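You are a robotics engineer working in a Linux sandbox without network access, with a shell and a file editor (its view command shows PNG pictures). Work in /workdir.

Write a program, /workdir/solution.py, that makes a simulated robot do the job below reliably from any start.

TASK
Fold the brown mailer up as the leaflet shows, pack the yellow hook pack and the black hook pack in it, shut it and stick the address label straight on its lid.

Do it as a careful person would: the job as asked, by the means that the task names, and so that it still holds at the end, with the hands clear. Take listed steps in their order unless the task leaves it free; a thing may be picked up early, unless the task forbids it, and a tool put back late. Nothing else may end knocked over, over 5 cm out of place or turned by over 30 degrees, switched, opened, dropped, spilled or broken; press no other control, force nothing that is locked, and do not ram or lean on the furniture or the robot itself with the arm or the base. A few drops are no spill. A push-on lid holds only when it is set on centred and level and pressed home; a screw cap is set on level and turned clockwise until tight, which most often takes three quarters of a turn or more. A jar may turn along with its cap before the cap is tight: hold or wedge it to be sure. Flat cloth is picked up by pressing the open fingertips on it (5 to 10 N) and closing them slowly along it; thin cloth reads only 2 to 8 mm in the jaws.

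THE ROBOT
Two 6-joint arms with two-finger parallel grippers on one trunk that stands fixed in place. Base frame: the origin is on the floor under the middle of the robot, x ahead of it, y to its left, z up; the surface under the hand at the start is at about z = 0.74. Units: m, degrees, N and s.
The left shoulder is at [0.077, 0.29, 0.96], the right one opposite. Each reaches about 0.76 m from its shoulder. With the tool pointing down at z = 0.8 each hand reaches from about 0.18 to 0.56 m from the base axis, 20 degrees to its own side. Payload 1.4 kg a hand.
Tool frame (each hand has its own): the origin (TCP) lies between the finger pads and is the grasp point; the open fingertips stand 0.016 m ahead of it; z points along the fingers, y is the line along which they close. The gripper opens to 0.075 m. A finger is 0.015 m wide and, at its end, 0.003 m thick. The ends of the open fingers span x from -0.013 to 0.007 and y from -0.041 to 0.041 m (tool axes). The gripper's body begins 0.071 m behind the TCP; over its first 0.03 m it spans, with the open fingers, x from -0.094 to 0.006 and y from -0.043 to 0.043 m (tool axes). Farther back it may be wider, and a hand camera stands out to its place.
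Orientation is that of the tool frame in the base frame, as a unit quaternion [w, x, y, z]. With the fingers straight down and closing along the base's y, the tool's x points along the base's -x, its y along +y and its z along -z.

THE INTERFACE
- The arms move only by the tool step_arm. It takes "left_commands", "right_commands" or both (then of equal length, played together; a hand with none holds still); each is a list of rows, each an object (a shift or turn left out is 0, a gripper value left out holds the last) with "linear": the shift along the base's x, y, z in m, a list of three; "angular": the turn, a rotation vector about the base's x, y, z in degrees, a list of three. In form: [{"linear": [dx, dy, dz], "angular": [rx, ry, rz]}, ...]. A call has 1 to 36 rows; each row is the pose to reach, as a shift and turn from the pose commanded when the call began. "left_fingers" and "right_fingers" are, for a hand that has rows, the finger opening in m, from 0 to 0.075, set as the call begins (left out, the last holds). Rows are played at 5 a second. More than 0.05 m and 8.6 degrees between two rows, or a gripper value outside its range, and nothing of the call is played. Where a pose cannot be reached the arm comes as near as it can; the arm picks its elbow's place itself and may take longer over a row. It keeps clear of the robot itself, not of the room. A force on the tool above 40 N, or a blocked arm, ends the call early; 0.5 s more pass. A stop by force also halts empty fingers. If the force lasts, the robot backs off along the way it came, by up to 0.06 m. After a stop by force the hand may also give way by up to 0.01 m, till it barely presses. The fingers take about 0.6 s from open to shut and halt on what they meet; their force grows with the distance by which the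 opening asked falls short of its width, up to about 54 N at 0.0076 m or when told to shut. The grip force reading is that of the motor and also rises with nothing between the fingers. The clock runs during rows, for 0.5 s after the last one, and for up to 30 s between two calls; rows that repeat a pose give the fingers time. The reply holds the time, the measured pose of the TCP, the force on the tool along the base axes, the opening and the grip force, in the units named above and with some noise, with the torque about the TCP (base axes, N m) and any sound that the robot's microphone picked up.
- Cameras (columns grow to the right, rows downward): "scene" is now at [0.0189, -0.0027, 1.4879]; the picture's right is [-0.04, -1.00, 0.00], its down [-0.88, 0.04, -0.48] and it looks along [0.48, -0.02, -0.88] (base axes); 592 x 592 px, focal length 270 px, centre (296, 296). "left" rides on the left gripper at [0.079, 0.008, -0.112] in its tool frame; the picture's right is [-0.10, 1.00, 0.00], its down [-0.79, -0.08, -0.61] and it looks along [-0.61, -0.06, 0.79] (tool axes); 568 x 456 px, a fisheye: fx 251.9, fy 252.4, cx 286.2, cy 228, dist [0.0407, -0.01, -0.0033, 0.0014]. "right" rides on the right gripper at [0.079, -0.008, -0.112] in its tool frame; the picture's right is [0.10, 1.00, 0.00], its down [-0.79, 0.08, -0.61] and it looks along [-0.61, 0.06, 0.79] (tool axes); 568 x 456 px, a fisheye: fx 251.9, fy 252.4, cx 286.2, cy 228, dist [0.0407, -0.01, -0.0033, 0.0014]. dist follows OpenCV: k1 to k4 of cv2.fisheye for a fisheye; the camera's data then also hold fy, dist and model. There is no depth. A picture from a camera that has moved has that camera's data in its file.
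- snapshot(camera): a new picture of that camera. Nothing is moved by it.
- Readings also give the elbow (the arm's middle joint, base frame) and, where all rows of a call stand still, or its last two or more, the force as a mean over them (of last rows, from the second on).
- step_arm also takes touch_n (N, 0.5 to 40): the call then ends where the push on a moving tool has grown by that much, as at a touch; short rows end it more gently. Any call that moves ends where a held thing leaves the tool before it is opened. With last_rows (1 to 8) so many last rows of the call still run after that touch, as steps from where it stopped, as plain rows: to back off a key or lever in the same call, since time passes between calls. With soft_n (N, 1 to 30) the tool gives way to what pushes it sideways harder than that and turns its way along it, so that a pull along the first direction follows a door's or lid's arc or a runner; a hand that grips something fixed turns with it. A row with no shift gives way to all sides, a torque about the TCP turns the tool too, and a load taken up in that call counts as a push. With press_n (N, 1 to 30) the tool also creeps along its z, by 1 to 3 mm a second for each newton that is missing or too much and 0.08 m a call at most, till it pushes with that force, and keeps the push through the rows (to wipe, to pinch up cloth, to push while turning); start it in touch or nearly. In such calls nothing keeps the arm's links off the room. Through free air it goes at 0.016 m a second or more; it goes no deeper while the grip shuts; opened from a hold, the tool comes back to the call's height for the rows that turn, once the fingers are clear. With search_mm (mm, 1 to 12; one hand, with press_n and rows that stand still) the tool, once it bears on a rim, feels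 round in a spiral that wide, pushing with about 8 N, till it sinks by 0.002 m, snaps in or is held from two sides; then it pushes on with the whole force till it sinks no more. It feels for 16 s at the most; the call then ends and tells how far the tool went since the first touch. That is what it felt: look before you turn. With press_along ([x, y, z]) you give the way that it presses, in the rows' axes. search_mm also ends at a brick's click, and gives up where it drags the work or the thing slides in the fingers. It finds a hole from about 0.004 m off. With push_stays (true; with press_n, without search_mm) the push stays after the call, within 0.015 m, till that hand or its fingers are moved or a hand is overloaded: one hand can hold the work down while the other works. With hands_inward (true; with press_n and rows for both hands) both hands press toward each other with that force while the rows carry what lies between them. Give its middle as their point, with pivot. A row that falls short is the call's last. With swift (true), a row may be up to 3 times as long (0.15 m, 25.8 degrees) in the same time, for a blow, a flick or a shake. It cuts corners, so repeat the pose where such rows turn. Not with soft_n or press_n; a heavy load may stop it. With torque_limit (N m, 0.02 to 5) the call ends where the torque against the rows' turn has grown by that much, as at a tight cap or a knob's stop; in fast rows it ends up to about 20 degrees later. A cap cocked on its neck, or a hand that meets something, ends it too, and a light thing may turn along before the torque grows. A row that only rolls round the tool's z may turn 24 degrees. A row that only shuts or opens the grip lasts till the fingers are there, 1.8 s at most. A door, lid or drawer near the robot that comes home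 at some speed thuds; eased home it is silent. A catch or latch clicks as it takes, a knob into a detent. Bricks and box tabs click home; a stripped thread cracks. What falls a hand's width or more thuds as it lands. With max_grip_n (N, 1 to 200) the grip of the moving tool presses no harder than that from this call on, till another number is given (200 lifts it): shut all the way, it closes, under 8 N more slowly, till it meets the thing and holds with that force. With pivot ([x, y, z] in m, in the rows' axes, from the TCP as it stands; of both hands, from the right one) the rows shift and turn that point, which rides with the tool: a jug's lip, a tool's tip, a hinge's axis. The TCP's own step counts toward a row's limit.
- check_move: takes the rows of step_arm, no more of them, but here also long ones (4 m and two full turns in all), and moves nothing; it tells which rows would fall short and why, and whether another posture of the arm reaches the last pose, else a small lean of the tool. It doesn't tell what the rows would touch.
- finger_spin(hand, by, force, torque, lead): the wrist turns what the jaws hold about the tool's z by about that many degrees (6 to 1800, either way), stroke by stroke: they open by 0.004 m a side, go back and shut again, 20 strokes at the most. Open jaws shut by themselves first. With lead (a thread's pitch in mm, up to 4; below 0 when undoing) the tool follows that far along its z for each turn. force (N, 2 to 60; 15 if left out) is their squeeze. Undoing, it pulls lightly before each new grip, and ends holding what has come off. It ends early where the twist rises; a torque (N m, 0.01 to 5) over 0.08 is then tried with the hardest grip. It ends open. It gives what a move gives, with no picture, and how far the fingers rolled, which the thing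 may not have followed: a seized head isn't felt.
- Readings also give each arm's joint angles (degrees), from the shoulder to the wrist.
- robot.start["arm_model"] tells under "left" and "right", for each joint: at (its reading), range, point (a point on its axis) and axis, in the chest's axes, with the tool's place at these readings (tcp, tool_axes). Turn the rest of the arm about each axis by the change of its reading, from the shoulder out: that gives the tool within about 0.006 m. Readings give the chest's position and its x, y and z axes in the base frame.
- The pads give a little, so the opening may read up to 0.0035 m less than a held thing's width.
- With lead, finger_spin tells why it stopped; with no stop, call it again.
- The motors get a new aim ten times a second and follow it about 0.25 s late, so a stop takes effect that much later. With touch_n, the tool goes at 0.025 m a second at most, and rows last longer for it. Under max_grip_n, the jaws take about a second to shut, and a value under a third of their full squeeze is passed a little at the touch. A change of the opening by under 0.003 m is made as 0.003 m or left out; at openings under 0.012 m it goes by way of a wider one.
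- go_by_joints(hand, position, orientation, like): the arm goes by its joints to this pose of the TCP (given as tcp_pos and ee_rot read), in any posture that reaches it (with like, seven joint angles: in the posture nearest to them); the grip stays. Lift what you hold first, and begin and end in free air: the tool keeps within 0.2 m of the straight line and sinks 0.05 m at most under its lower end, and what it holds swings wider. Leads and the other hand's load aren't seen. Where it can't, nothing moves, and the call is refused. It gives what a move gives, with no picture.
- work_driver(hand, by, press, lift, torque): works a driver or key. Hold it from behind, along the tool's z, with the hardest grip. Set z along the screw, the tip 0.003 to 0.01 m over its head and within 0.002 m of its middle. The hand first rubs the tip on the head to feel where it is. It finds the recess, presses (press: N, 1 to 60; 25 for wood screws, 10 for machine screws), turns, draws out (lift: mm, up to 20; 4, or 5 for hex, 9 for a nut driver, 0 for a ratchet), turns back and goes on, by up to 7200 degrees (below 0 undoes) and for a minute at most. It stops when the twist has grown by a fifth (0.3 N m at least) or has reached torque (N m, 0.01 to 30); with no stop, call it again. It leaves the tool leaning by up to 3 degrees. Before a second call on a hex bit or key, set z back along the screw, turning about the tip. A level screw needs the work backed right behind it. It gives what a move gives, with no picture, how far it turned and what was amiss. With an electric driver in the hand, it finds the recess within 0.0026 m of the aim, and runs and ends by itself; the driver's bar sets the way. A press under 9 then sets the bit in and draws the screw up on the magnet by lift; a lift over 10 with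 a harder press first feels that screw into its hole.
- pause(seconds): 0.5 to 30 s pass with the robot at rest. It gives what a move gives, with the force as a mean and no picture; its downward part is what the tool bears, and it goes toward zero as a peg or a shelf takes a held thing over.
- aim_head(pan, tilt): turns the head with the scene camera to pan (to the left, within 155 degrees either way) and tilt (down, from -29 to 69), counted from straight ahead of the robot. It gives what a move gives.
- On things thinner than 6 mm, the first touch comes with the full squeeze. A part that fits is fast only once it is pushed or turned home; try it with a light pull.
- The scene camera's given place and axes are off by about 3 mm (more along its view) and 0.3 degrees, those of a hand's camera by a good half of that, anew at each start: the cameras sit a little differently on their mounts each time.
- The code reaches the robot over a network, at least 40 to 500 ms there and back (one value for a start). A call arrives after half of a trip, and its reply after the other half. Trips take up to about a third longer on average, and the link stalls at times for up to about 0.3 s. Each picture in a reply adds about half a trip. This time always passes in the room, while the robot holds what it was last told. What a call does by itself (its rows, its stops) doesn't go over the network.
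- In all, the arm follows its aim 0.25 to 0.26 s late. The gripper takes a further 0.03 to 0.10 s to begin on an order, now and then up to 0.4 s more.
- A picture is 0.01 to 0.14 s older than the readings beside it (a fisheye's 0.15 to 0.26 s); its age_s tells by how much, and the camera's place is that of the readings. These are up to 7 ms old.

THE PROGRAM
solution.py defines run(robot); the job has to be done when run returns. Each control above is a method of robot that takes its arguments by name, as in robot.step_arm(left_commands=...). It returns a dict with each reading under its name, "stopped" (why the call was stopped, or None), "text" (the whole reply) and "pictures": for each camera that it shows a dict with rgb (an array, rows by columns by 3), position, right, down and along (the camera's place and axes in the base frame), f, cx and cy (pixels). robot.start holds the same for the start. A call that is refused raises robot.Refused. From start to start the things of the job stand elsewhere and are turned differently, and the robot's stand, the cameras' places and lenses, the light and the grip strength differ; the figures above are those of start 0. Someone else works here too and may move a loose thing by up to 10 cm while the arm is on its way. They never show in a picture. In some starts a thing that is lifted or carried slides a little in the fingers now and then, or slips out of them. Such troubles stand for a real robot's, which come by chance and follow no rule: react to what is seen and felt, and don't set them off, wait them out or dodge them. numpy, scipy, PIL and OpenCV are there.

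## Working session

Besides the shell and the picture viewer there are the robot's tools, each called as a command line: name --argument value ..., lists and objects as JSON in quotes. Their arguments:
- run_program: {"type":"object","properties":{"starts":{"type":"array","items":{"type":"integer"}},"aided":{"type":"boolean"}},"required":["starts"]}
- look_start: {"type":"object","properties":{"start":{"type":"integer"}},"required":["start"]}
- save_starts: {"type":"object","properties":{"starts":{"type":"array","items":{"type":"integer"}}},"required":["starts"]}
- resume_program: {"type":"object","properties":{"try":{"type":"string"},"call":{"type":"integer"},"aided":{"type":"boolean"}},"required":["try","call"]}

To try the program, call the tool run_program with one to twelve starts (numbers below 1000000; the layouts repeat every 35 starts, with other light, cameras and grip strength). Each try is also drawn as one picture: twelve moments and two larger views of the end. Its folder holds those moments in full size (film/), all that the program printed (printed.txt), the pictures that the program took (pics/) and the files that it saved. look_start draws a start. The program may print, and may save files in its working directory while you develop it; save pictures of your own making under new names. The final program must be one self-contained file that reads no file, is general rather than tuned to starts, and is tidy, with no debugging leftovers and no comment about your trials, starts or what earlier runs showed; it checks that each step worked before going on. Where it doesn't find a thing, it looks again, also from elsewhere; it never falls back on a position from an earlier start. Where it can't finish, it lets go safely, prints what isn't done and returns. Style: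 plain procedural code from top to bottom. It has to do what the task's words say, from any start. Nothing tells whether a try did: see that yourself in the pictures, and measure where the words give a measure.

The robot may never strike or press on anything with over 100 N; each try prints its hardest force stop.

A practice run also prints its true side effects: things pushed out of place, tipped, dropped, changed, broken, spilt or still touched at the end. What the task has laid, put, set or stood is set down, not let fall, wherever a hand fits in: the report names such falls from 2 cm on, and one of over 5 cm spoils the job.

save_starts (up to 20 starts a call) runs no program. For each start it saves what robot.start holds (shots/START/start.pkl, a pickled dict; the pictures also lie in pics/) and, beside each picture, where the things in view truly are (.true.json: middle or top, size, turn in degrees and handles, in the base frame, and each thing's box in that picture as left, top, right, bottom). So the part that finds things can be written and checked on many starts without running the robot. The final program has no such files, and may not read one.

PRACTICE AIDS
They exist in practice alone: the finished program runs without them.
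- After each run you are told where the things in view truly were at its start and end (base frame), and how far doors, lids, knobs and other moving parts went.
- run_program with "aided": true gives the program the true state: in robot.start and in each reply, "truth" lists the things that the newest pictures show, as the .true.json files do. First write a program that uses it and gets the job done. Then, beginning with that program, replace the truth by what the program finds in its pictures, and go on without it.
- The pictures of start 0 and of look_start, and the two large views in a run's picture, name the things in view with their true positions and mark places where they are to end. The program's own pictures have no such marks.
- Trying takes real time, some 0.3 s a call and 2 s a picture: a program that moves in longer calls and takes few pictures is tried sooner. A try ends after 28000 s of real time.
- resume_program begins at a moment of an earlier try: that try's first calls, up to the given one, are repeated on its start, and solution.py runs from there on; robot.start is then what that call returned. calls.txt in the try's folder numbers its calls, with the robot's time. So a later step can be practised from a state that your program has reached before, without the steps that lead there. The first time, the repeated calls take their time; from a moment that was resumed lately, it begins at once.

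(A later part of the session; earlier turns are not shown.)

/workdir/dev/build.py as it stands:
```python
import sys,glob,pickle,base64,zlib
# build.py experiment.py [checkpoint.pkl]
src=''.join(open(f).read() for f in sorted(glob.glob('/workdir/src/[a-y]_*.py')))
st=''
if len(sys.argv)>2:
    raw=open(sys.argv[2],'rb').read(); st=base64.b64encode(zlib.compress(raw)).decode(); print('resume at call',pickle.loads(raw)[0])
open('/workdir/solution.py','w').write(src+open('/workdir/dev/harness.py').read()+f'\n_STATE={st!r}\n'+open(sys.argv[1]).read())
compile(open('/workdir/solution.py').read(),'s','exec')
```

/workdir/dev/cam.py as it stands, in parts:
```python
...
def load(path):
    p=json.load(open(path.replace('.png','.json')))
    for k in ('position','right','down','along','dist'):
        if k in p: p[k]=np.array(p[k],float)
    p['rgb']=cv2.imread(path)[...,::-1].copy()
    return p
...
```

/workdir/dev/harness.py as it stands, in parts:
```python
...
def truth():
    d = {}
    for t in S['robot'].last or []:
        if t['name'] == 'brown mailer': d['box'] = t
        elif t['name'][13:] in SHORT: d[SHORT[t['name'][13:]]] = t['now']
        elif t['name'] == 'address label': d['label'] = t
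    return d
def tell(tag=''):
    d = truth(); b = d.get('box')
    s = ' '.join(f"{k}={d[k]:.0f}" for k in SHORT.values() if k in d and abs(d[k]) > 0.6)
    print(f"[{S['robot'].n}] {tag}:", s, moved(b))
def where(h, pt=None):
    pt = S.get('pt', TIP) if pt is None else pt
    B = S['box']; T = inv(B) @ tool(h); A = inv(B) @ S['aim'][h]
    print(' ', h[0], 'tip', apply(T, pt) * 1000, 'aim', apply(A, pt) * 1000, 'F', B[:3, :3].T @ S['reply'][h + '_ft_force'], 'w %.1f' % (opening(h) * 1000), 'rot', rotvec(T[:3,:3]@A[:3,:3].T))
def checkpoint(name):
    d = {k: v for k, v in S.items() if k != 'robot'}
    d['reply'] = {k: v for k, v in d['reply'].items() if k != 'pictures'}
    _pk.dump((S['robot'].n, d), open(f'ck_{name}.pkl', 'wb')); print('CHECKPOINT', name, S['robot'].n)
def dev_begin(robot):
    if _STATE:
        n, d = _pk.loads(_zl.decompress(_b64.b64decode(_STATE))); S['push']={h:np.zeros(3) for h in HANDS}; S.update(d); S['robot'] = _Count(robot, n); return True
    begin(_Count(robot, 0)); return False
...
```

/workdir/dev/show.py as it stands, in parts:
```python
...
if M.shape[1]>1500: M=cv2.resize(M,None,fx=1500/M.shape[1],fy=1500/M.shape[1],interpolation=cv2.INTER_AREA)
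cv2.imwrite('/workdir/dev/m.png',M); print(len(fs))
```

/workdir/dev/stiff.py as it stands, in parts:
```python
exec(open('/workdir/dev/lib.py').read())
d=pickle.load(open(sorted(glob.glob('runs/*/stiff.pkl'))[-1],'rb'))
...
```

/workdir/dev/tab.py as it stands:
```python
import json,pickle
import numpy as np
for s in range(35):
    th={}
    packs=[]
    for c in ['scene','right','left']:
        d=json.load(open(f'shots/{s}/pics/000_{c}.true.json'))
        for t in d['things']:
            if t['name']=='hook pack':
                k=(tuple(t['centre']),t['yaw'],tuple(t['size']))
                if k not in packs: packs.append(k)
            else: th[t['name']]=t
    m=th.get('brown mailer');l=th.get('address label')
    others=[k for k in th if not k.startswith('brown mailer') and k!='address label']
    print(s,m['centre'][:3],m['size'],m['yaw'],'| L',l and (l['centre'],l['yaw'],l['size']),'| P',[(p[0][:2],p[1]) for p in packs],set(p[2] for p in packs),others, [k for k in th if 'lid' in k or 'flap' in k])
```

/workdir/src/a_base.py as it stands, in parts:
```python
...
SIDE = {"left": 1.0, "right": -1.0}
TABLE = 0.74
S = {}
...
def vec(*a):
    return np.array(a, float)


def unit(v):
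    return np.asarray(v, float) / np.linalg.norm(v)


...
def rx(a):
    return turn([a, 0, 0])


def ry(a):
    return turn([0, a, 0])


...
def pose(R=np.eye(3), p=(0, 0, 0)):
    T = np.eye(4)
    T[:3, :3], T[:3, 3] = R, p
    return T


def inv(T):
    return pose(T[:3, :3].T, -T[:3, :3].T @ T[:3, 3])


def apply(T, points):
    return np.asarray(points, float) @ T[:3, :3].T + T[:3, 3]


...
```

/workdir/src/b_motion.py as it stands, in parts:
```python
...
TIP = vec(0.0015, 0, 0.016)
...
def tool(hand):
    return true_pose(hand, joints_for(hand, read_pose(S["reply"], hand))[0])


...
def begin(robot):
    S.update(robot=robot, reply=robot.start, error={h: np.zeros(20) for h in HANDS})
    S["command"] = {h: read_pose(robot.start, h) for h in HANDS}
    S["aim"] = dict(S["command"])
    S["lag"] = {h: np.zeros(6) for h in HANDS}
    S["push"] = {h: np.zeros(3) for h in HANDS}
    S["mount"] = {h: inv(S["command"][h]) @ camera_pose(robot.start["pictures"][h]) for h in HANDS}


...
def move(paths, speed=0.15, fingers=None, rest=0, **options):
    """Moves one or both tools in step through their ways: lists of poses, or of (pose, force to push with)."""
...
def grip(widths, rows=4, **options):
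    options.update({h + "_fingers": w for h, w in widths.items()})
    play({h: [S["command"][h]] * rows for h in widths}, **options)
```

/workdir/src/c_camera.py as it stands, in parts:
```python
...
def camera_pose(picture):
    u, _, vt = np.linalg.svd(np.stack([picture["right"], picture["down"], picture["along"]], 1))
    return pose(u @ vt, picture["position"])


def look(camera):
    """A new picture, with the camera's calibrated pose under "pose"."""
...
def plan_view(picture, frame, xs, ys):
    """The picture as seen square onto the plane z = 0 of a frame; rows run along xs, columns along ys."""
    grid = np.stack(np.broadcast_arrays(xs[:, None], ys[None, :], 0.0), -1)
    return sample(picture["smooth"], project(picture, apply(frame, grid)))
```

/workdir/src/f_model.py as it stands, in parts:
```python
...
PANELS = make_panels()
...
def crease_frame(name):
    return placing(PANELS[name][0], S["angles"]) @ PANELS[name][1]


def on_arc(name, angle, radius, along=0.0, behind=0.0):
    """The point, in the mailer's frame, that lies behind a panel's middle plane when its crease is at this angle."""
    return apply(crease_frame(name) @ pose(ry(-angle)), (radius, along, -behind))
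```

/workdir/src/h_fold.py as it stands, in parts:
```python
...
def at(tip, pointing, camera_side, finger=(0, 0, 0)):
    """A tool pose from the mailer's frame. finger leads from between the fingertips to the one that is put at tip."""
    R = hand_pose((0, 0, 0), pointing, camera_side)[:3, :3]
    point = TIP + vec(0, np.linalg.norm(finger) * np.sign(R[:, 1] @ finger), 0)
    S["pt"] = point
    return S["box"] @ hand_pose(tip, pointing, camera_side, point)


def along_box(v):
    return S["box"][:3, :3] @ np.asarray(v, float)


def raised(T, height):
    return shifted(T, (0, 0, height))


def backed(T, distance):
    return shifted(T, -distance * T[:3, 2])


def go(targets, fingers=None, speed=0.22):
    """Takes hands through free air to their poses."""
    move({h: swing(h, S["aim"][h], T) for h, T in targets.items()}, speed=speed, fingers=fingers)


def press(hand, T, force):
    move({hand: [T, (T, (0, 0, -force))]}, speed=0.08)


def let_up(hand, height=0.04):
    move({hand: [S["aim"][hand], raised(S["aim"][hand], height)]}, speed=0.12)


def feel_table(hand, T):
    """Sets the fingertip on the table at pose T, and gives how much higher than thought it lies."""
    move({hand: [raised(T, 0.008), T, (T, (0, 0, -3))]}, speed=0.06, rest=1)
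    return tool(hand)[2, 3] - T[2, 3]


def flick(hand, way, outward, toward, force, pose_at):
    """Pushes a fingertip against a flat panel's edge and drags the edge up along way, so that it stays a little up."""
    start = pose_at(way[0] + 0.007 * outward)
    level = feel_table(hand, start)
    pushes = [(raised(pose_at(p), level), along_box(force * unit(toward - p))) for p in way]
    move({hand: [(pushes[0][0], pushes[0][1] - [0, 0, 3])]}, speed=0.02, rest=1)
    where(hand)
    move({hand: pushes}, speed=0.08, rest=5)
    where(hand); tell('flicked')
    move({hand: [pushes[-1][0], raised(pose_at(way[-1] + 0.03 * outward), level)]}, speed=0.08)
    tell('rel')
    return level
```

```bash
cd /workdir && cat > dev/x5.py <<'E'
def run(robot):
    dev_begin(robot); robot=S['robot']; S['angles']={n:0. for n in PANELS}
    hand,holder='right','left'; s=SIDE[hand]
    spot=vec(0.04,-s*0.035,0.003)
    H=at(spot,(-0.1,s*0.8,-1),(0,-s,0))
    w=0.05
    go({holder:raised(H,0.03)},{holder:0})
    press(holder,H,22)
    def brief(tag):
        T=inv(S['box'])@tool(hand); d=truth(); p=apply(T,S['pt'])*1000; F=S['box'][:3,:3].T@S['reply'][hand+'_ft_force']
        print(f'({p[0]:.1f},{p[2]:.1f}|{F[0]:.0f},{F[2]:.0f}|{d.get("F",-99):.1f})',end=' ')
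        return d.get('F',0)
    for t,side,y,f,down in ((0.05,0.0,-0.06,4.5,3),(0.2,0.0,-0.06,4.5,3),(-0.08,0.0,-0.06,4.5,3),(0.05,0.0,-0.06,8,3),(0.05,0.0,-0.06,2.5,3)):
        print('variant',t,f)
        P=lambda p:at(p,(t,-s*side,-1),(0,s,0),(-w/2,0,0))
        way=[on_arc("front",a,0.061,-y)-[0,0,0.0015] for a in(0,3,6,9,12,15,20,25)]
        st=P(way[0]-[0.007,0,0])
        go({hand:raised(st,0.03)},{hand:w})
        level=feel_table(hand,st); brief('table')
        move({hand:(raised(P(way[0]),0.001),along_box((10,0,-down)))},speed=0.02,rest=1); brief(f)
        if t<-0.0: look(hand)
        move({hand:(raised(P(way[0]),0.001),along_box((f,0,-down)))},speed=0.02,rest=1); brief(f)
        best=0
        for p in way:
            move({hand:(raised(P(p),level),f*along_box(unit(vec(-0.0565,y,0)-p)))},speed=0.02); a=brief('up')
            if a<best-1: break
            best=max(a,best)
        move({hand:[raised(P(way[-1]),level),raised(P(way[-1]-[0.03,0,-0.01]),level)]},speed=0.08); tell('rel')
E
python3 dev/build.py dev/x5.py runs/008_start0/ck_cal.pkl && python3 dev/dry.py
```

```text
resume at call 35
dry okrun:648 move({hand:(raised(P(way[0]),0.001),alon -> arms 3; hands 1
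run:650 move({hand:(raised(P(way[0]),0.001),alon -> arms 2; hands 1
run:653 move({hand:(raised(P(p),level),f*along_b -> arms 7; hands 6
run:656 move({hand:[raised(P(way[-1]),level),rai -> arms 5
run:648 move({hand:(raised(P(way[0]),0.001),alon -> arms 12; hands 5
run:650 move({hand:(raised(P(way[0]),0.001),alon -> arms 12; hands 7
run:646>go:552 move({h: swing(h, S["aim"][h], T) for h, -> arms 4
run:647>feel_table:565 move({hand: [raised(T, 0.008), T, (T, (0 -> arms 6
run:648 move({hand:(raised(P(way[0]),0.001),alon -> arms -9; hands 1
run:650 move({hand:(raised(P(way[0]),0.001),alon -> arms -7; hands 1
run:653 move({hand:(raised(P(p),level),f*along_b -> arms -4; hands 1
run:656 move({hand:[raised(P(way[-1]),level),rai -> arms -6; hands 10
run:648 move({hand:(raised(P(way[0]),0.001),alon -> arms 3; hands 1
run:650 move({hand:(raised(P(way[0]),0.001),alon -> arms 4; hands 1
run:653 move({hand:(raised(P(p),level),f*along_b -> arms 5; hands 1
run:656 move({hand:[raised(P(way[-1]),level),rai -> arms 0
run:648 move({hand:(raised(P(way[0]),0.001),alon -> arms 3; hands 1
run:650 move({hand:(raised(P(way[0]),0.001),alon -> arms 2; hands 1
run:653 move({hand:(raised(P(p),level),f*along_b -> arms 10
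run:656 move({hand:[raised(P(way[-1]),level),rai -> arms 8
```

resume_program --try "008_start0" --call 35 --aided true

```text
start 0: the program ran to its end; ended at 157 s after 62 calls; force stops 0; side effects: sample box is still touched; picture: runs/030_start0/film.png
truly, at the start (base frame, m): brown mailer middle [0.391, 0.018, 0.741], turned -100.0 degrees; hook pack middle [0.32, 0.259, 0.749], turned -74.0 degrees; brown mailer inside top [0.395, 0.017, 0.743], turned -100.0 degrees; hook pack middle [0.467, 0.33, 0.749], turned 12.0 degrees; address label middle [0.5, -0.372, 0.815], turned -109.0 degrees; brown mailer right front ear middle [0.287, -0.075, 0.741], turned to -0.0 degrees (shut 90.0, open 0.0); brown mailer right outer wall middle [0.37, -0.099, 0.741], turned to -0.0 degrees (shut 90.0, open 0.0); brown mailer right wall top middle [0.364, -0.133, 0.741], turned to 0.0 degrees (shut 90.0, open 0.0); brown mailer right inner wall middle [0.358, -0.165, 0.741], turned to 0.0 degrees (shut 90.0, open 0.0); brown mailer front wall middle [0.306, 0.033, 0.741], turned to 0.0 degrees (shut 90.0, open 0.0); brown mailer right back ear middle [0.456, -0.106, 0.741], turned to 0.0 degrees (shut 90.0, open 0.0); brown mailer left front ear middle [0.327, 0.141, 0.741], turned to -0.0 degrees (shut 90.0, open 0.0); brown mailer back wall middle [0.477, 0.002, 0.741], turned to -0.0 degrees (shut 90.0, open 0.0); brown mailer left outer wall middle [0.413, 0.135, 0.741], turned to -0.0 degrees (shut 90.0, open 0.0); brown mailer left wall top middle [0.419, 0.168, 0.741], turned to 0.0 degrees (shut 90.0, open 0.0); brown mailer left inner wall middle [0.425, 0.201, 0.741], turned to 0.0 degrees (shut 90.0, open 0.0)
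truly, at the end (base frame, m): brown mailer middle [0.398, 0.016, 0.741], turned -96.0 degrees; hook pack middle [0.32, 0.259, 0.749], turned -74.0 degrees; brown mailer inside top [0.402, 0.016, 0.743], turned -96.0 degrees; hook pack middle [0.467, 0.33, 0.749], turned 12.0 degrees; address label middle [0.5, -0.372, 0.815], turned -109.0 degrees; brown mailer front wall middle [0.312, 0.026, 0.742], turned to -0.0 degrees (shut 90.0, open 0.0); brown mailer back wall middle [0.485, 0.007, 0.741], turned to 0.0 degrees (shut 90.0, open 0.0); brown mailer right front ear middle [0.301, -0.083, 0.742], turned to 0.0 degrees (shut 90.0, open 0.0); brown mailer left back ear middle [0.496, 0.116, 0.742], turned to 0.0 degrees (shut 90.0, open 0.0); brown mailer left outer wall middle [0.412, 0.135, 0.742], turned to 0.0 degrees (shut 90.0, open 0.0); brown mailer left wall top middle [0.416, 0.168, 0.742], turned to -0.0 degrees (shut 90.0, open 0.0); brown mailer right outer wall middle [0.385, -0.102, 0.742], turned to 0.0 degrees (shut 90.0, open 0.0); brown mailer left front ear middle [0.326, 0.135, 0.742], turned to 0.0 degrees (shut 90.0, open 0.0); brown mailer left inner wall middle [0.419, 0.201, 0.742], turned to -0.0 degrees (shut 90.0, open 0.0); brown mailer left lid wing middle [0.582, 0.096, 0.742], turned to 0.0 degrees (shut 90.0, open 0.0); brown mailer lid middle [0.57, -0.003, 0.741], turned to -0.0 degrees (shut 90.0, open 0.0)
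truly, parts that move: brown mailer right front ear turns from 90 (shut) to 0 (open) degrees: -0 at the start, -0 to -0 on the way, 0 at the end; brown mailer right outer wall turns from 90 (shut) to 0 (open) degrees: -0 at the start, -0 to -0 on the way, 0 at the end; brown mailer right wall top turns from 90 (shut) to 0 (open) degrees: 0 at the start, 0 to 0 on the way, -0 at the end; brown mailer right inner wall turns from 90 (shut) to 0 (open) degrees: 0 at the start, 0 to 0 on the way, 0 at the end; brown mailer front wall turns from 90 (shut) to 0 (open) degrees: 0 at the start, 0 to 5.9 on the way, -0 at the end; brown mailer right back ear turns from 90 (shut) to 0 (open) degrees: 0 at the start, 0 to 0 on the way, 0 at the end; brown mailer left front ear turns from 90 (shut) to 0 (open) degrees: -0 at the start, -0 to -0 on the way, 0 at the end; brown mailer back wall turns from 90 (shut) to 0 (open) degrees: -0 at the start, -0 to -0 on the way, 0 at the end
w 1: the arm would meet the other arm; short by 0.009 m and 1.0 degrees)
(-100.5,5.9|-7,10|-0.0)   ! 70 right hand out of reach, approached as far as the arm can: row 1 (row 1: the arm would meet the other arm; short by 0.011 m and 1.0 degrees)
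(-100.4,5.9|-7,9|-0.0)   ! 71 right hand out of reach, approached as far as the arm can: row 1 (row 1: the arm would meet the other arm; short by 0.02 m and 2.0 degrees)
[71] rel:  
variant 0.05 8
(-95.9,4.9|-2,17|-0.0) (-89.9,5.1|-14,17|-0.0) (-90.8,4.9|-10,18|-0.0)   ! 76 right hand out of reach, approached as far as the arm can: row 1 (row 1: the arm would meet the other arm; short by 0.005 m and 0.0 degrees)
(-90.8,5.8|-10,13|-0.0)   ! 77 right hand out of reach, approached as far as the arm can: row 1 (row 1: the arm would meet the other arm; short by 0.003 m and 1.0 degrees)
(-90.7,5.8|-10,13|-0.0)   ! 78 right hand out of reach, approached as far as the arm can: row 1 (row 1: the arm would meet the other arm; short by 0.006 m and 1.0 degrees)
(-90.7,5.8|-9,13|-0.0)   ! 79 right hand out of reach, approached as far as the arm can: row 1 (row 1: the arm would meet the other arm; short by 0.008 m and 1.0 degrees)
(-90.7,5.8|-9,13|-0.0)   ! 80 right hand out of reach, approached as far as the arm can: row 1 (row 1: the arm would meet the other arm; short by 0.008 m and 1.0 degrees)
(-90.6,5.8|-9,12|-0.0)   ! 81 right hand out of reach, approached as far as the arm can: row 1 (row 1: the arm would meet the other arm; short by 0.01 m and 1.0 degrees)
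(-90.6,5.8|-9,13|-0.0)   ! 82 right hand out of reach, approached as far as the arm can: row 1 (row 1: the arm would meet the other arm; short by 0.01 m and 1.0 degrees)
(-90.6,5.8|-8,13|-0.0)   ! 83 right hand out of reach, approached as far as the arm can: row 1 (row 1: the arm would meet the other arm; short by 0.01 m and 1.0 degrees)
(-90.6,5.8|-10,13|-0.0)   ! 84 right hand out of reach, approached as far as the arm can: row 1 (row 1: the arm would meet the other arm; short by 0.016 m and 2.0 degrees)
[84] rel:  | box [0.398, 0.016, 0.741] -6.0 t0
variant 0.05 2.5
(-79.0,5.2|-1,16|-0.0)   ! 87 right hand out of reach, approached as far as the arm can: row 6 (row 6: the arm would meet the other arm; short by 0.007 m and 1.0 degrees)
(-75.7,5.3|-12,17|-0.0) (-77.8,4.7|-6,20|-0.0) (-77.2,6.3|-3,7|-0.0) (-77.0,6.3|-2,8|-0.0) (-76.9,6.5|-3,6|-0.0) (-76.8,6.7|-3,5|-0.0) (-76.6,6.9|-3,4|-0.0) (-74.9,7.1|-1,2|-0.0) (-64.8,7.6|1,-0|-0.0) (-64.1,8.1|-0,-2|-0.0) [97] rel:
```

```bash
cd /workdir && grep -v '^  !' runs/030*/printed.txt | sed 's/! [0-9]* right hand out.*//' | head -12 | cut -c1-400; python3 dev/show.py 030 hand
```

```text
variant 0.05 4.5
(-123.7,3.4|1,8|-0.0) (-105.8,3.8|-7,5|0.0) (-107.9,3.7|-4,6|-0.0) (-107.4,4.6|-2,-2|0.0) (-107.3,5.4|-3,-2|0.6) (-107.2,7.2|-2,-2|2.4) (-107.2,10.3|-2,-2|4.4) (-94.7,17.6|-3,-1|0.8) [47] rel: F=1 | box [0.395, 0.017, 0.741] -8.0 t0
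variant 0.2 4.5
(-125.4,3.7|-2,8|0.8) (-103.1,4.5|-8,3|0.9) (-105.0,4.5|-2,4|0.9) (-104.6,5.2|-3,-3|1.0) (-104.2,7.5|-1,-3|2.9) (-104.5,8.1|-2,-4|3.5) (-104.4,10.9|-1,-3|5.9) (-99.0,18.2|-1,-1|0.5) [57] rel:  | box [0.398, 0.016, 0.741] -7.0 t0
variant -0.08 4.5
(-124.5,9.1|-2,10|-0.0)   
(-101.6,6.1|-6,8|-0.0) (-101.2,5.4|-7,13|-0.0)   
(-101.2,5.6|-5,13|-0.0)   
(-100.7,5.8|-7,11|-0.0)   
(-100.4,5.8|-7,10|-0.0)   
(-100.5,5.9|-6,10|-0.0)   
(-100.5,5.9|-6,10|-0.0)   
1
```

```bash
cd /workdir && python3 dev/tab.py | cut -c1-170; cat dev/lib.py
```

```text
0 [0.391, 0.018, 0.741] [0.176, 0.113, 0.003] -100.0 | L ([0.5, -0.372, 0.815], -109.0, [0.06, 0.085, 0.0]) | P [((0.32, 0.259), -74.0), ((0.467, 0.33), 12.0)] {(0.072, 0
1 [0.445, 0.027, 0.741] [0.176, 0.113, 0.003] -107.0 | L ([0.652, -0.274, 0.815], -115.0, [0.06, 0.085, 0.0]) | P [((0.612, 0.18), -153.0), ((0.561, 0.351), -29.0)] {(0.0
2 [0.365, 0.083, 0.741] [0.176, 0.113, 0.003] -81.0 | L ([0.52, -0.214, 0.815], -106.0, [0.06, 0.085, 0.0]) | P [((0.601, 0.335), 17.0), ((0.483, 0.345), -138.0)] {(0.072
3 [0.372, 0.139, 0.741] [0.176, 0.113, 0.003] -87.0 | L ([0.433, -0.264, 0.815], -69.0, [0.06, 0.085, 0.0]) | P [((0.673, 0.357), -72.0), ((0.563, 0.449), 26.0)] {(0.072,
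4 [0.382, 0.228, 0.741] [0.176, 0.113, 0.003] -59.0 | L ([0.713, 0.163, 0.815], -23.0, [0.06, 0.085, 0.0]) | P [((0.224, 0.516), -63.0), ((0.327, 0.571), 138.0)] {(0.072,
5 [0.356, 0.132, 0.741] [0.176, 0.113, 0.003] -109.0 | L ([0.47, -0.232, 0.815], -75.0, [0.06, 0.085, 0.0]) | P [((0.597, 0.316), -113.0), ((0.588, 0.46), 126.0)] {(0.072
6 [0.371, 0.12, 0.741] [0.176, 0.113, 0.003] -87.0 | L ([0.449, -0.262, 0.815], -112.0, [0.06, 0.085, 0.0]) | P [((0.458, 0.401), 123.0), ((0.565, 0.474), -147.0)] {(0.07
7 [0.339, 0.011, 0.741] [0.176, 0.113, 0.003] -110.0 | L ([0.555, -0.267, 0.815], -111.0, [0.06, 0.085, 0.0]) | P [((0.362, 0.328), -90.0), ((0.536, 0.249), -139.0)] {(0.
8 [0.413, 0.07, 0.741] [0.176, 0.113, 0.003] -105.0 | L ([0.528, -0.227, 0.815], -123.0, [0.06, 0.085, 0.0]) | P [((0.641, 0.34), 74.0), ((0.439, 0.402), -108.0)] {(0.072
9 [0.455, -0.007, 0.741] [0.176, 0.113, 0.003] -69.0 | L ([0.483, -0.344, 0.815], -80.0, [0.06, 0.085, 0.0]) | P [((0.431, 0.382), -49.0), ((0.652, 0.26), -69.0)] {(0.072
10 [0.387, -0.006, 0.741] [0.176, 0.113, 0.003] -98.0 | L ([0.479, -0.384, 0.815], -68.0, [0.06, 0.085, 0.0]) | P [((0.483, 0.263), -147.0), ((0.627, 0.205), 174.0)] {(0.
11 [0.4, 0.099, 0.741] [0.176, 0.113, 0.003] -111.0 | L ([0.568, -0.244, 0.815], -72.0, [0.06, 0.085, 0.0]) | P [((0.636, 0.42), -126.0), ((0.602, 0.313), 17.0)] {(0.072,
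12 [0.339, 0.091, 0.741] [0.176, 0.113, 0.003] -107.0 | L ([0.459, -0.292, 0.815], -115.0, [0.06, 0.085, 0.0]) | P [((0.424, 0.48), -37.0), ((0.628, 0.285), 89.0)] {(0.07
13 [0.393, 0.082, 0.741] [0.176, 0.113, 0.003] -71.0 | L ([0.488, -0.229, 0.815], -96.0, [0.06, 0.085, 0.0]) | P [((0.425, 0.384), 31.0), ((0.548, 0.405), 73.0)] {(0.072,
14 [0.334, 0.061, 0.741] [0.176, 0.113, 0.003] -82.0 | L ([0.42, -0.266, 0.815], -68.0, [0.06, 0.085, 0.0]) | P [((0.456, 0.395), -156.0), ((0.573, 0.374), 42.0)] {(0.072
15 [0.276, 0.243, 0.741] [0.176, 0.113, 0.003] -47.0 | L ([0.644, 0.094, 0.815], -24.0, [0.06, 0.085, 0.0]) | P [((0.327, 0.56), -3.0), ((0.146, 0.635), -13.0)] {(0.072, 
16 [0.349, 0.091, 0.741] [0.176, 0.113, 0.003] -104.0 | L ([0.53, -0.203, 0.815], -120.0, [0.06, 0.085, 0.0]) | P [((0.459, 0.537), -46.0), ((0.418, 0.435), -163.0)] {(0.
17 [0.419, 0.225, 0.741] [0.176, 0.113, 0.003] -116.0 | L ([0.451, -0.24, 0.815], -80.0, [0.06, 0.085, 0.0]) | P [((0.633, 0.481), -162.0), ((0.624, 0.381), -148.0)] {(0.
18 [0.351, -0.008, 0.741] [0.176, 0.113, 0.003] -89.0 | L ([0.568, -0.334, 0.815], -93.0, [0.06, 0.085, 0.0]) | P [((0.413, 0.27), -13.0), ((0.496, 0.403), 151.0)] {(0.07
19 [0.53, 0.067, 0.741] [0.176, 0.113, 0.003] 42.0 | L ([0.5, -0.232, 0.815], -91.0, [0.06, 0.085, 0.0]) | P [((0.52, 0.397), -172.0), ((0.66, 0.462), 56.0)] {(0.072, 0.0
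20 [0.418, 0.057, 0.741] [0.176, 0.113, 0.003] -72.0 | L ([0.532, -0.386, 0.815], -98.0, [0.06, 0.085, 0.0]) | P [((0.698, 0.345), 32.0), ((0.557, 0.371), -17.0)] {(0.072
21 [0.356, -0.037, 0.741] [0.176, 0.113, 0.003] -67.0 | L ([0.483, -0.331, 0.815], -60.0, [0.06, 0.085, 0.0]) | P [((0.572, 0.334), -75.0), ((0.373, 0.225), 40.0)] {(0.07
22 [0.334, 0.077, 0.741] [0.176, 0.113, 0.003] -96.0 | L ([0.493, -0.192, 0.815], -65.0, [0.06, 0.085, 0.0]) | P [((0.489, 0.459), 159.0), ((0.664, 0.387), -30.0)] {(0.07
23 [0.352, 0.132, 0.741] [0.176, 0.113, 0.003] -105.0 | L ([0.526, -0.177, 0.815], -56.0, [0.06, 0.085, 0.0]) | P [((0.538, 0.402), -176.0), ((0.531, 0.29), -11.0)] {(0.0
24 [0.443, 0.115, 0.741] [0.176, 0.113, 0.003] -96.0 | L ([0.526, -0.129, 0.815], -125.0, [0.06, 0.085, 0.0]) | P [((0.363, 0.473), 132.0), ((0.577, 0.348), -6.0)] {(0.07
25 [0.361, -0.016, 0.741] [0.176, 0.113, 0.003] -125.0 | L ([0.462, -0.335, 0.815], -85.0, [0.06, 0.085, 0.0]) | P [((0.488, 0.393), -124.0), ((0.572, 0.28), -7.0)] {(0.0
26 [0.315, 0.178, 0.741] [0.176, 0.113, 0.003] -107.0 | L ([0.538, -0.2, 0.815], -118.0, [0.06, 0.085, 0.0]) | P [((0.556, 0.42), 167.0), ((0.528, 0.318), -173.0)] {(0.07
27 [0.408, 0.392, 0.741] [0.176, 0.113, 0.003] -106.0 | L ([0.719, 0.129, 0.815], -11.0, [0.06, 0.085, 0.0]) | P [((0.184, 0.468), 26.0), ((0.119, 0.631), -55.0)] {(0.072
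28 [0.325, 0.025, 0.741] [0.176, 0.113, 0.003] -84.0 | L ([0.423, -0.358, 0.815], -94.0, [0.06, 0.085, 0.0]) | P [((0.329, 0.347), 163.0), ((0.5, 0.25), 18.0)] {(0.072, 0
29 [0.306, 0.116, 0.741] [0.176, 0.113, 0.003] -110.0 | L ([0.484, -0.265, 0.815], -88.0, [0.06, 0.085, 0.0]) | P [((0.556, 0.311), 33.0), ((0.516, 0.41), -118.0)] {(0.07
30 [0.448, 0.0, 0.741] [0.176, 0.113, 0.003] -82.0 | L ([0.657, -0.324, 0.815], -108.0, [0.06, 0.085, 0.0]) | P [((0.547, 0.375), 49.0), ((0.572, 0.248), 103.0)] {(0.072,
31 [0.286, 0.006, 0.741] [0.176, 0.113, 0.003] -82.0 | L ([0.501, -0.338, 0.815], -86.0, [0.06, 0.085, 0.0]) | P [((0.355, 0.332), 17.0), ((0.572, 0.168), 81.0)] {(0.072,
32 [0.297, 0.084, 0.741] [0.176, 0.113, 0.003] -82.0 | L ([0.448, -0.272, 0.815], -123.0, [0.06, 0.085, 0.0]) | P [((0.408, 0.446), -120.0), ((0.569, 0.3), -19.0)] {(0.07
33 [0.314, 0.05, 0.741] [0.176, 0.113, 0.003] -96.0 | L ([0.334, -0.346, 0.815], -56.0, [0.06, 0.085, 0.0]) | P [((0.34, 0.413), -6.0), ((0.549, 0.283), -3.0)] {(0.072, 0
34 [0.422, 0.076, 0.741] [0.176, 0.113, 0.003] -115.0 | L ([0.527, -0.223, 0.815], -129.0, [0.06, 0.085, 0.0]) | P [((0.342, 0.418), -77.0), ((0.638, 0.291), 46.0)] {(0.0
import sys,glob,pickle,time
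exec(''.join(open(f).read() for f in sorted(glob.glob('/workdir/src/[a-y]_*.py'))))
np.set_printoptions(precision=1, suppress=True, linewidth=200)
def prep(p):
    p['smooth']=p['rgb'].astype(np.float32); return p
def gridded(p,frame,xs,ys,gam=0.55):
    im=(255*(np.clip(plan_view(prep(p),frame,xs,ys),0,255)/255)**gam).astype(np.uint8).copy()
    for t in range(-300,300,10):
        for ax,a in ((0,xs),(1,ys)):
            i=int(np.argmin(abs(a-t/1000)))
            if 0<i<len(a)-1:
                o=im.copy(); cv2.line(o,(0,i) if ax==0 else (i,0),(im.shape[1],i) if ax==0 else (i,im.shape[0]),(255,255,0) if t else (255,0,0),1); im=cv2.addWeighted(o,.35,im,.65,0)
                if t%20==0: cv2.putText(im,str(t),(0,i) if ax==0 else (i,12),0,0.4,(255,0,0),1)
    return im
```

```bash
cd /workdir && cat > dev/plans.py <<'E'
exec(open('/workdir/dev/lib.py').read())
import sys
ims=[]
for k in [int(a) for a in sys.argv[1:]]:
    st=pickle.load(open(f'/workdir/shots/{k}/start.pkl','rb')); p=dict(st['pictures']['scene']); p['pose']=camera_pose(p); p['smooth']=p['rgb'].astype(np.float32)
    xs=np.arange(0.95,0.0,-0.004); ys=np.arange(0.75,-0.55,-0.004)
    im=plan_view(p,pose(p=(0,0,TABLE)),xs,ys)[...,::-1].clip(0,255).astype(np.uint8).copy()
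    for x in(0.2,0.4,0.6,0.8): cv2.line(im,(0,int((0.95-x)/0.004)),(12,int((0.95-x)/0.004)),(0,0,255))
    cv2.drawMarker(im,(int(0.75/0.004),int(0.55/0.004)),(0,0,255),0,10)
    cv2.putText(im,str(k),(15,18),0,0.6,(0,0,255),2); ims.append(im)
n=5
while len(ims)%n: ims.append(ims[0]*0)
cv2.imwrite('/workdir/dev/m.png',np.vstack([np.hstack(ims[i:i+n]) for i in range(0,len(ims),n)]))
E
python3 dev/plans.py $(seq 0 19)
```

```text
(no output)
```

View /workdir/dev/m.png

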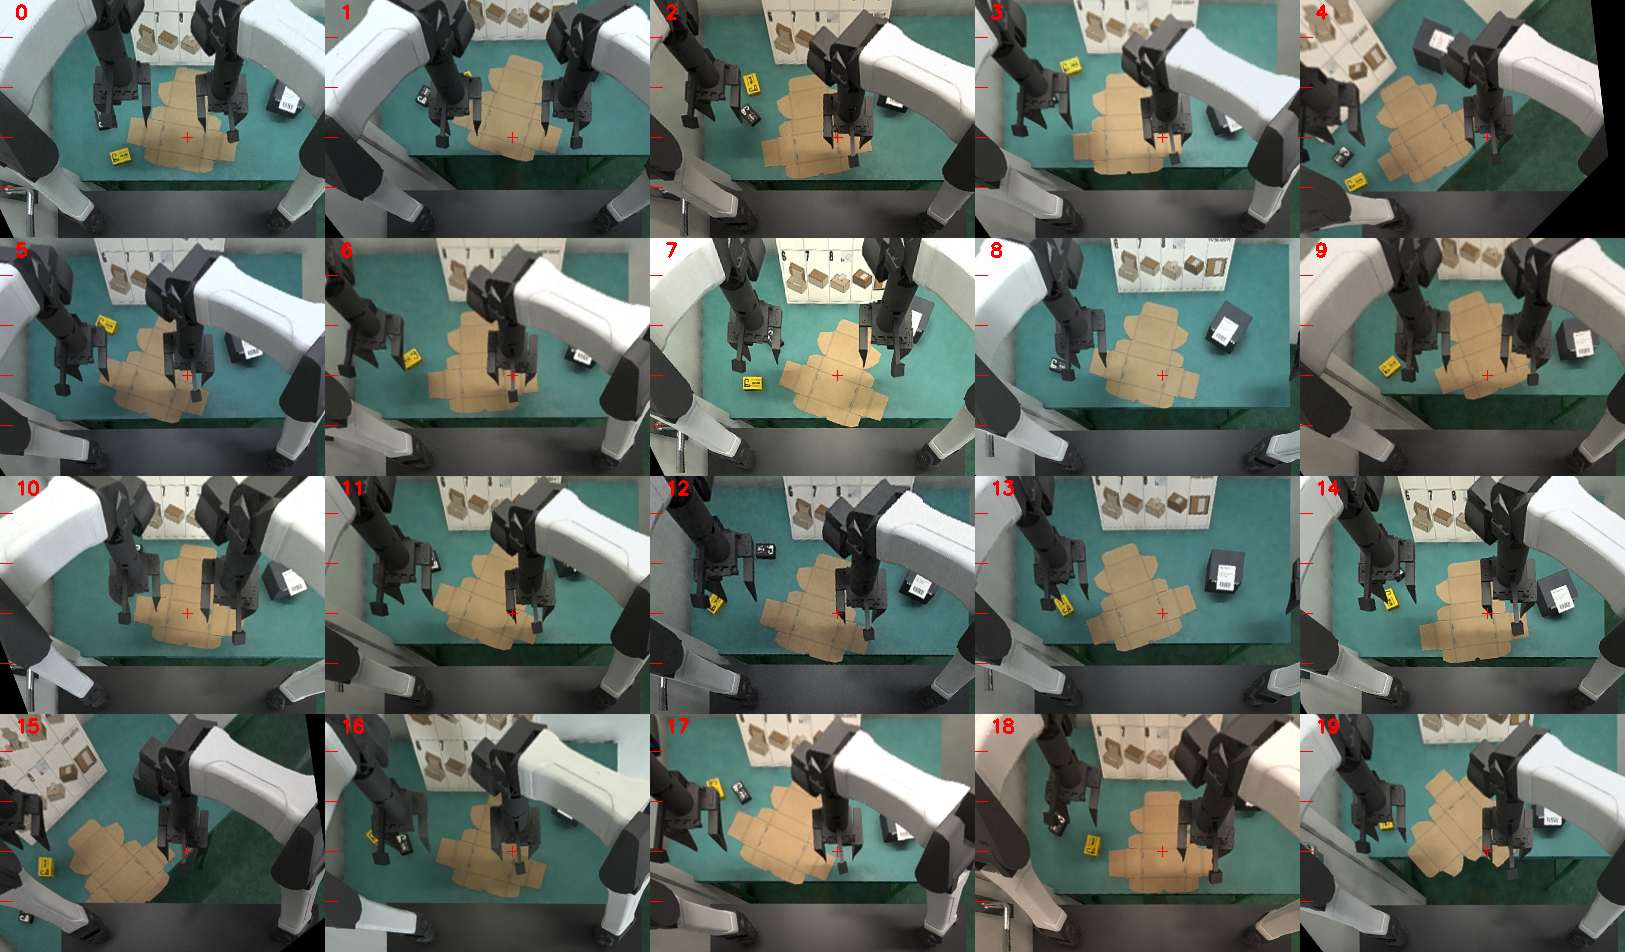

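```bash
cd /workdir && python3 - <<'E'
s=open('src/h_fold.py').read()
s=s[:s.index('def flick(')]
s+='''def beside(hand, tip, lean, width, pitch=0):
    """The pose of a hand that leans out to its own side, with its outer fingertip at tip."""
    s = SIDE[hand]
    R = ry(-pitch) @ rx(-s * lean)
    return at(tip, R @ (0, 0, -1), R @ (-1, 0, 0), (0, s * width / 2, 0))


def flick(hand, name, u, length, force, angle):
    """Pushes a fingertip against a flat panel's edge and drags the edge up, so that it stays a little up."""
    s = SIDE[hand]
    edge = lambda a, r=length: on_arc(name, a, r, -s * u, 0.0015)
    start = beside(hand, edge(0, length + 0.008), 12, 0.04)
    go({hand: raised(start, 0.03)}, {hand: 0.04})
    level = feel_table(hand, start)
    pushes = [(raised(beside(hand, edge(a), 12, 0.04), level), along_box(force * unit(edge(a, 0) - edge(a))))
              for a in np.linspace(0, angle, 4)]
    move({hand: [(raised(pushes[0][0], -level), 1.3 * pushes[0][1] - [0, 0, 2])]}, speed=0.02, rest=1)
    where(hand)
    move({hand: pushes}, speed=0.05, rest=10)
    where(hand); tell('flicked')
    move({hand: [pushes[-1][0], raised(beside(hand, edge(angle, length + 0.012), 12, 0.04), level)]}, speed=0.08)
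    tell('rel')
    return level


def scoop(hand, name, u, length, level):
    """Slides the outer fingertip along the table in under a panel's raised edge."""
    s = SIDE[hand]
    low = lambda r, z: raised(beside(hand, on_arc(name, 0, r, -s * u, 0.0015), 35, 0.04), level + z)
    move({hand: [low(length + 0.014, 0.015), low(length + 0.01, 0.001), (low(length + 0.008, 0), (0, 0, -1.5)),
                 (low(length - 0.012, 0), along_box((0, -2 * s, -1.5)))]}, speed=0.05)
    where(hand); tell('scooped')
'''
open('src/h_fold.py','w').write(s)
E
cat > dev/x5.py <<'E'
def run(robot):
    dev_begin(robot); robot=S['robot']; S['angles']={n:0. for n in PANELS}
    hand,holder='right','left'; s=SIDE[hand]
    for wall,e,pitch in (('front',-1,25),('back',1,0)):
        name=f'{hand} {wall} ear'
        H=at((e*0.043,-s*0.05,0.003),(0,s*0.6,-1),(-0.3,-s,0))
        go({holder:raised(H,0.03)},{holder:0})
        press(holder,H,18)
        level=flick(hand,name,e*0.076,0.053,5,28)
        scoop(hand,name,e*0.082,0.053,level)
        P=lambda a,r,u,p,w:raised(beside(hand,on_arc(name,a,r,-s*e*u,0.0015),35,w,p),level)
        move({hand:[P(20,0.038,0.085,0,0.04),P(40,0.034,0.09,pitch/2,0.04),P(55,0.028,0.095,pitch,0.04)]},speed=0.05); where(hand); tell('55')
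        G=P(55,0.028,0.095,pitch,0.003)
        move({hand:G},speed=0.06); grip({hand:0.0},max_grip_n=30); where(hand); tell('pinch')
        look(hand)
        C=S['box']@crease_frame(wall)
        rot=lambda a:C@pose(ry(-a))@inv(C)
        def step(a):
            T=rot(a)@G; p=apply(inv(C),apply(T,TIP))*[1,0,1]
            return T, C[:3,:3]@(0.15*vec(-p[2],0,p[0])/(p@p))
        for a in (15,30,45):
            move({hand:step(a)},speed=0.05,rest=3); where(hand); tell(a)
        look(hand); look('scene')
        move({hand:rot(35)@G}); grip({hand:0.03},max_grip_n=200); move({hand:backed(S['aim'][hand],0.07)}); tell('free')
        let_up(holder,0.03)
    look('scene')
    checkpoint('a')
E
python3 dev/build.py dev/x5.py runs/008_start0/ck_cal.pkl && python3 dev/dry.py
```

```text
resume at call 35
dry ok
```

resume_program --try "008_start0" --call 35 --aided true

```text
start 0: the program ran to its end; ended at 148 s after 43 calls; force stops 0; side effects: none; picture: runs/031_start0/film.png
truly, at the start (base frame, m): brown mailer middle [0.391, 0.018, 0.741], turned -100.0 degrees; hook pack middle [0.32, 0.259, 0.749], turned -74.0 degrees; brown mailer inside top [0.395, 0.017, 0.743], turned -100.0 degrees; hook pack middle [0.467, 0.33, 0.749], turned 12.0 degrees; address label middle [0.5, -0.372, 0.815], turned -109.0 degrees; brown mailer right front ear middle [0.287, -0.075, 0.741], turned to -0.0 degrees (shut 90.0, open 0.0); brown mailer right outer wall middle [0.37, -0.099, 0.741], turned to -0.0 degrees (shut 90.0, open 0.0); brown mailer right wall top middle [0.364, -0.133, 0.741], turned to 0.0 degrees (shut 90.0, open 0.0); brown mailer right inner wall middle [0.358, -0.165, 0.741], turned to 0.0 degrees (shut 90.0, open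 0.0); brown mailer front wall middle [0.306, 0.033, 0.741], turned to 0.0 degrees (shut 90.0, open 0.0); brown mailer right back ear middle [0.456, -0.106, 0.741], turned to 0.0 degrees (shut 90.0, open 0.0); brown mailer left front ear middle [0.327, 0.141, 0.741], turned to -0.0 degrees (shut 90.0, open 0.0); brown mailer back wall middle [0.477, 0.002, 0.741], turned to -0.0 degrees (shut 90.0, open 0.0); brown mailer left outer wall middle [0.413, 0.135, 0.741], turned to -0.0 degrees (shut 90.0, open 0.0); brown mailer left wall top middle [0.419, 0.168, 0.741], turned to 0.0 degrees (shut 90.0, open 0.0); brown mailer left inner wall middle [0.425, 0.201, 0.741], turned to 0.0 degrees (shut 90.0, open 0.0)
truly, at the end (base frame, m): brown mailer middle [0.396, 0.022, 0.741], turned -97.0 degrees; hook pack middle [0.32, 0.259, 0.749], turned -74.0 degrees; brown mailer inside top [0.4, 0.022, 0.743], turned -97.0 degrees; hook pack middle [0.467, 0.33, 0.749], turned 12.0 degrees; address label middle [0.5, -0.372, 0.815], turned -109.0 degrees; brown mailer left back ear middle [0.494, 0.121, 0.742], turned to 0.5 degrees (shut 90.0, open 0.0); brown mailer left outer wall middle [0.411, 0.14, 0.742], turned to 0.7 degrees (shut 90.0, open 0.0); brown mailer back wall middle [0.482, 0.011, 0.742], turned to 0.0 degrees (shut 90.0, open 0.0); brown mailer right wall top middle [0.377, -0.13, 0.742], turned to 0.3 degrees (shut 90.0, open 0.0); brown mailer right outer wall middle [0.381, -0.096, 0.742], turned to 0.2 degrees (shut 90.0, open 0.0); brown mailer left wall top middle [0.415, 0.174, 0.742], turned to -0.0 degrees (shut 90.0, open 0.0); brown mailer right inner wall middle [0.373, -0.163, 0.742], turned to 0.0 degrees (shut 90.0, open 0.0); brown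 mailer right back ear middle [0.468, -0.097, 0.742], turned to -0.0 degrees (shut 90.0, open 0.0); brown mailer left inner wall middle [0.419, 0.207, 0.743], turned to -0.0 degrees (shut 90.0, open 0.0); brown mailer left front ear middle [0.325, 0.142, 0.747], turned to 0.5 degrees (shut 90.0, open 0.0); brown mailer right front ear middle [0.3, -0.074, 0.759], turned to 29.7 degrees (shut 90.0, open 0.0)
truly, parts that move: brown mailer right front ear turns from 90 (shut) to 0 (open) degrees: -0 at the start, -0 to 57.7 on the way, 29.7 at the end; brown mailer right outer wall turns from 90 (shut) to 0 (open) degrees: -0 at the start, -0 to 14.2 on the way, 0.2 at the end; brown mailer right wall top turns from 90 (shut) to 0 (open) degrees: 0 at the start, 0 to 0.3 on the way, 0.3 at the end; brown mailer right inner wall turns from 90 (shut) to 0 (open) degrees: 0 at the start, 0 to 0 on the way, 0 at the end; brown mailer front wall turns from 90 (shut) to 0 (open) degrees: 0 at the start, 0 to 25.8 on the way, 9.8 at the end; brown mailer right back ear turns from 90 (shut) to 0 (open) degrees: 0 at the start, 0 to 0 on the way, -0 at the end; brown mailer left front ear turns from 90 (shut) to 0 (open) degrees: -0 at the start, -0 to 0.6 on the way, 0.5 at the end; brown mailer back wall turns from 90 (shut) to 0 (open) degrees: -0 at the start, -0 to -0 on the way, 0 at the end
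2.5   27.2] F [-0.7 -4.6 -2. ] w 40.3 rot [-0.3 -0.5 -0. ]
[41] flicked: rfe=23 | box [0.391, 0.018, 0.741] -10.0 t0
[42] rel: rfe=7 
  r tip [ -80.  -131.7    2.7] aim [ -82.  -126.     2.1] F [-1.2 -7.9  9.8] w 40.0 rot [-0.7  0.2 -1.1]
[43] scooped: rfe=12 | box [0.391, 0.018, 0.742] -10.0 t0
  ! 44 right hand out of reach, approached as far as the arm can: row 5 (row 5: the arm would meet the robot's body; short by 0.004 m and 3.0 degrees)
  r tip [ -85.2 -118.1   21.2] aim [ -85.2 -118.1   21.2] F [ 6.6  0.2 -1.9] w 40.0 rot [0. 0. 0.]
[44] 55: rfe=42 | box [0.391, 0.018, 0.741] -11.0 t0
  ! 45 right hand out of reach, approached as far as the arm can: row 1 (row 1: the arm would meet the robot's body; short by 0.004 m and 5.0 degrees)
  r tip [ -84.9 -105.8   30.8] aim [ -87.1 -102.7   31.5] F [ 3.4 -2.9 -0.2] w 2.6 rot [-0.9  0.8 -3.1]
[46] pinch: rfe=58 | box [0.391, 0.019, 0.742] -10.0 t0
  r tip [ -83.1 -105.5   32.5] aim [ -87.4 -102.3   34.8] F [-0.5 -0.1 -6.1] w 2.6 rot [-1.4  0.4 -3.7]
[48] 15: rfe=58 | box [0.392, 0.019, 0.742] -10.0 t0
  r tip [ -67.  -106.6   35.8] aim [ -77.7 -102.3   41.7] F [-3.7 -3.1 -0.6] w 2.3 rot [-2.2 -2.8 -1.7]
[49] 30: F=11 rfe=57 lo=1 | box [0.396, 0.021, 0.742] -7.0 t0
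  r tip [ -57.6 -106.3   40. ] aim [ -66.6 -102.3   45.8] F [-3.  -3.2 -0.2] w 2.3 rot [-2.5 -2.6 -1.4]
[50] 45: F=26 rfe=56 lo=1 | box [0.396, 0.021, 0.741] -7.0 t0
[55] free: F=10 rfe=30 lo=1 | box [0.396, 0.021, 0.742] -7.0 t0
  r tip [  71.7 -138.1    2.9] aim [  76. -138.    0.] F [ -3.2 -10.2   2.4] w 40.9 rot [ 0.1  0.6 -0.1]
  r tip [  72.6 -136.9   18.6] aim [  76.  -132.5   26.6] F [ 0.4 -5.2 -2.9] w 40.9 rot [-1.2  0.3 -0.1]
[62] flicked: lo=1 ro=14 | box [0.396, 0.022, 0.741] -7.0 t0
[63] rel: lo=1 
  r tip [  81.3 -128.1    2.5] aim [  82.  -126.     1.6] F [-3.6 -4.7  3.9] w 40.6 rot [-0.3 -0.  -0.5]
[64] scooped: lo=1 
  r tip [ 94.4 -98.1  28.3] aim [  95.  -102.3   25.2] F [-1.9 -1.1 -0.2] w 40.3 rot [ 0.6 -0.6 -0.1]
[65] 55: lo=1 
  r tip [ 91.1 -97.8  28.1] aim [  95.  -102.3   25.2] F [-1.3 -0.1  1.3] w 0.0 rot [0.9 0.  0.3]
[67] pinch: lo=1 
  r tip [ 70.4 -93.4  41.1] aim [  87.6 -102.3   34.3] F [ 3.5  0.2 -1.5] w 0.0 rot [2.3 2.9 1.5]
[69] 15: lo=1 
  r tip [ 56.9 -93.2  41.5] aim [  78.  -102.3   41.2] F [ 1.8  0.6 -1.7] w 0.0 rot [1.5 3.1 2.6]
[70] 30: rfe=30 lo=1 
  r tip [ 46.1 -95.1  40.6] aim [  67.  -102.3   45.5] F [ 1.8  0.7 -1.5] w 0.0 rot [0.3 3.4 3.1]
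[71] 45: rfe=30 lo=1 
[76] free: F=10 lo=1 
CHECKPOINT a 78
```

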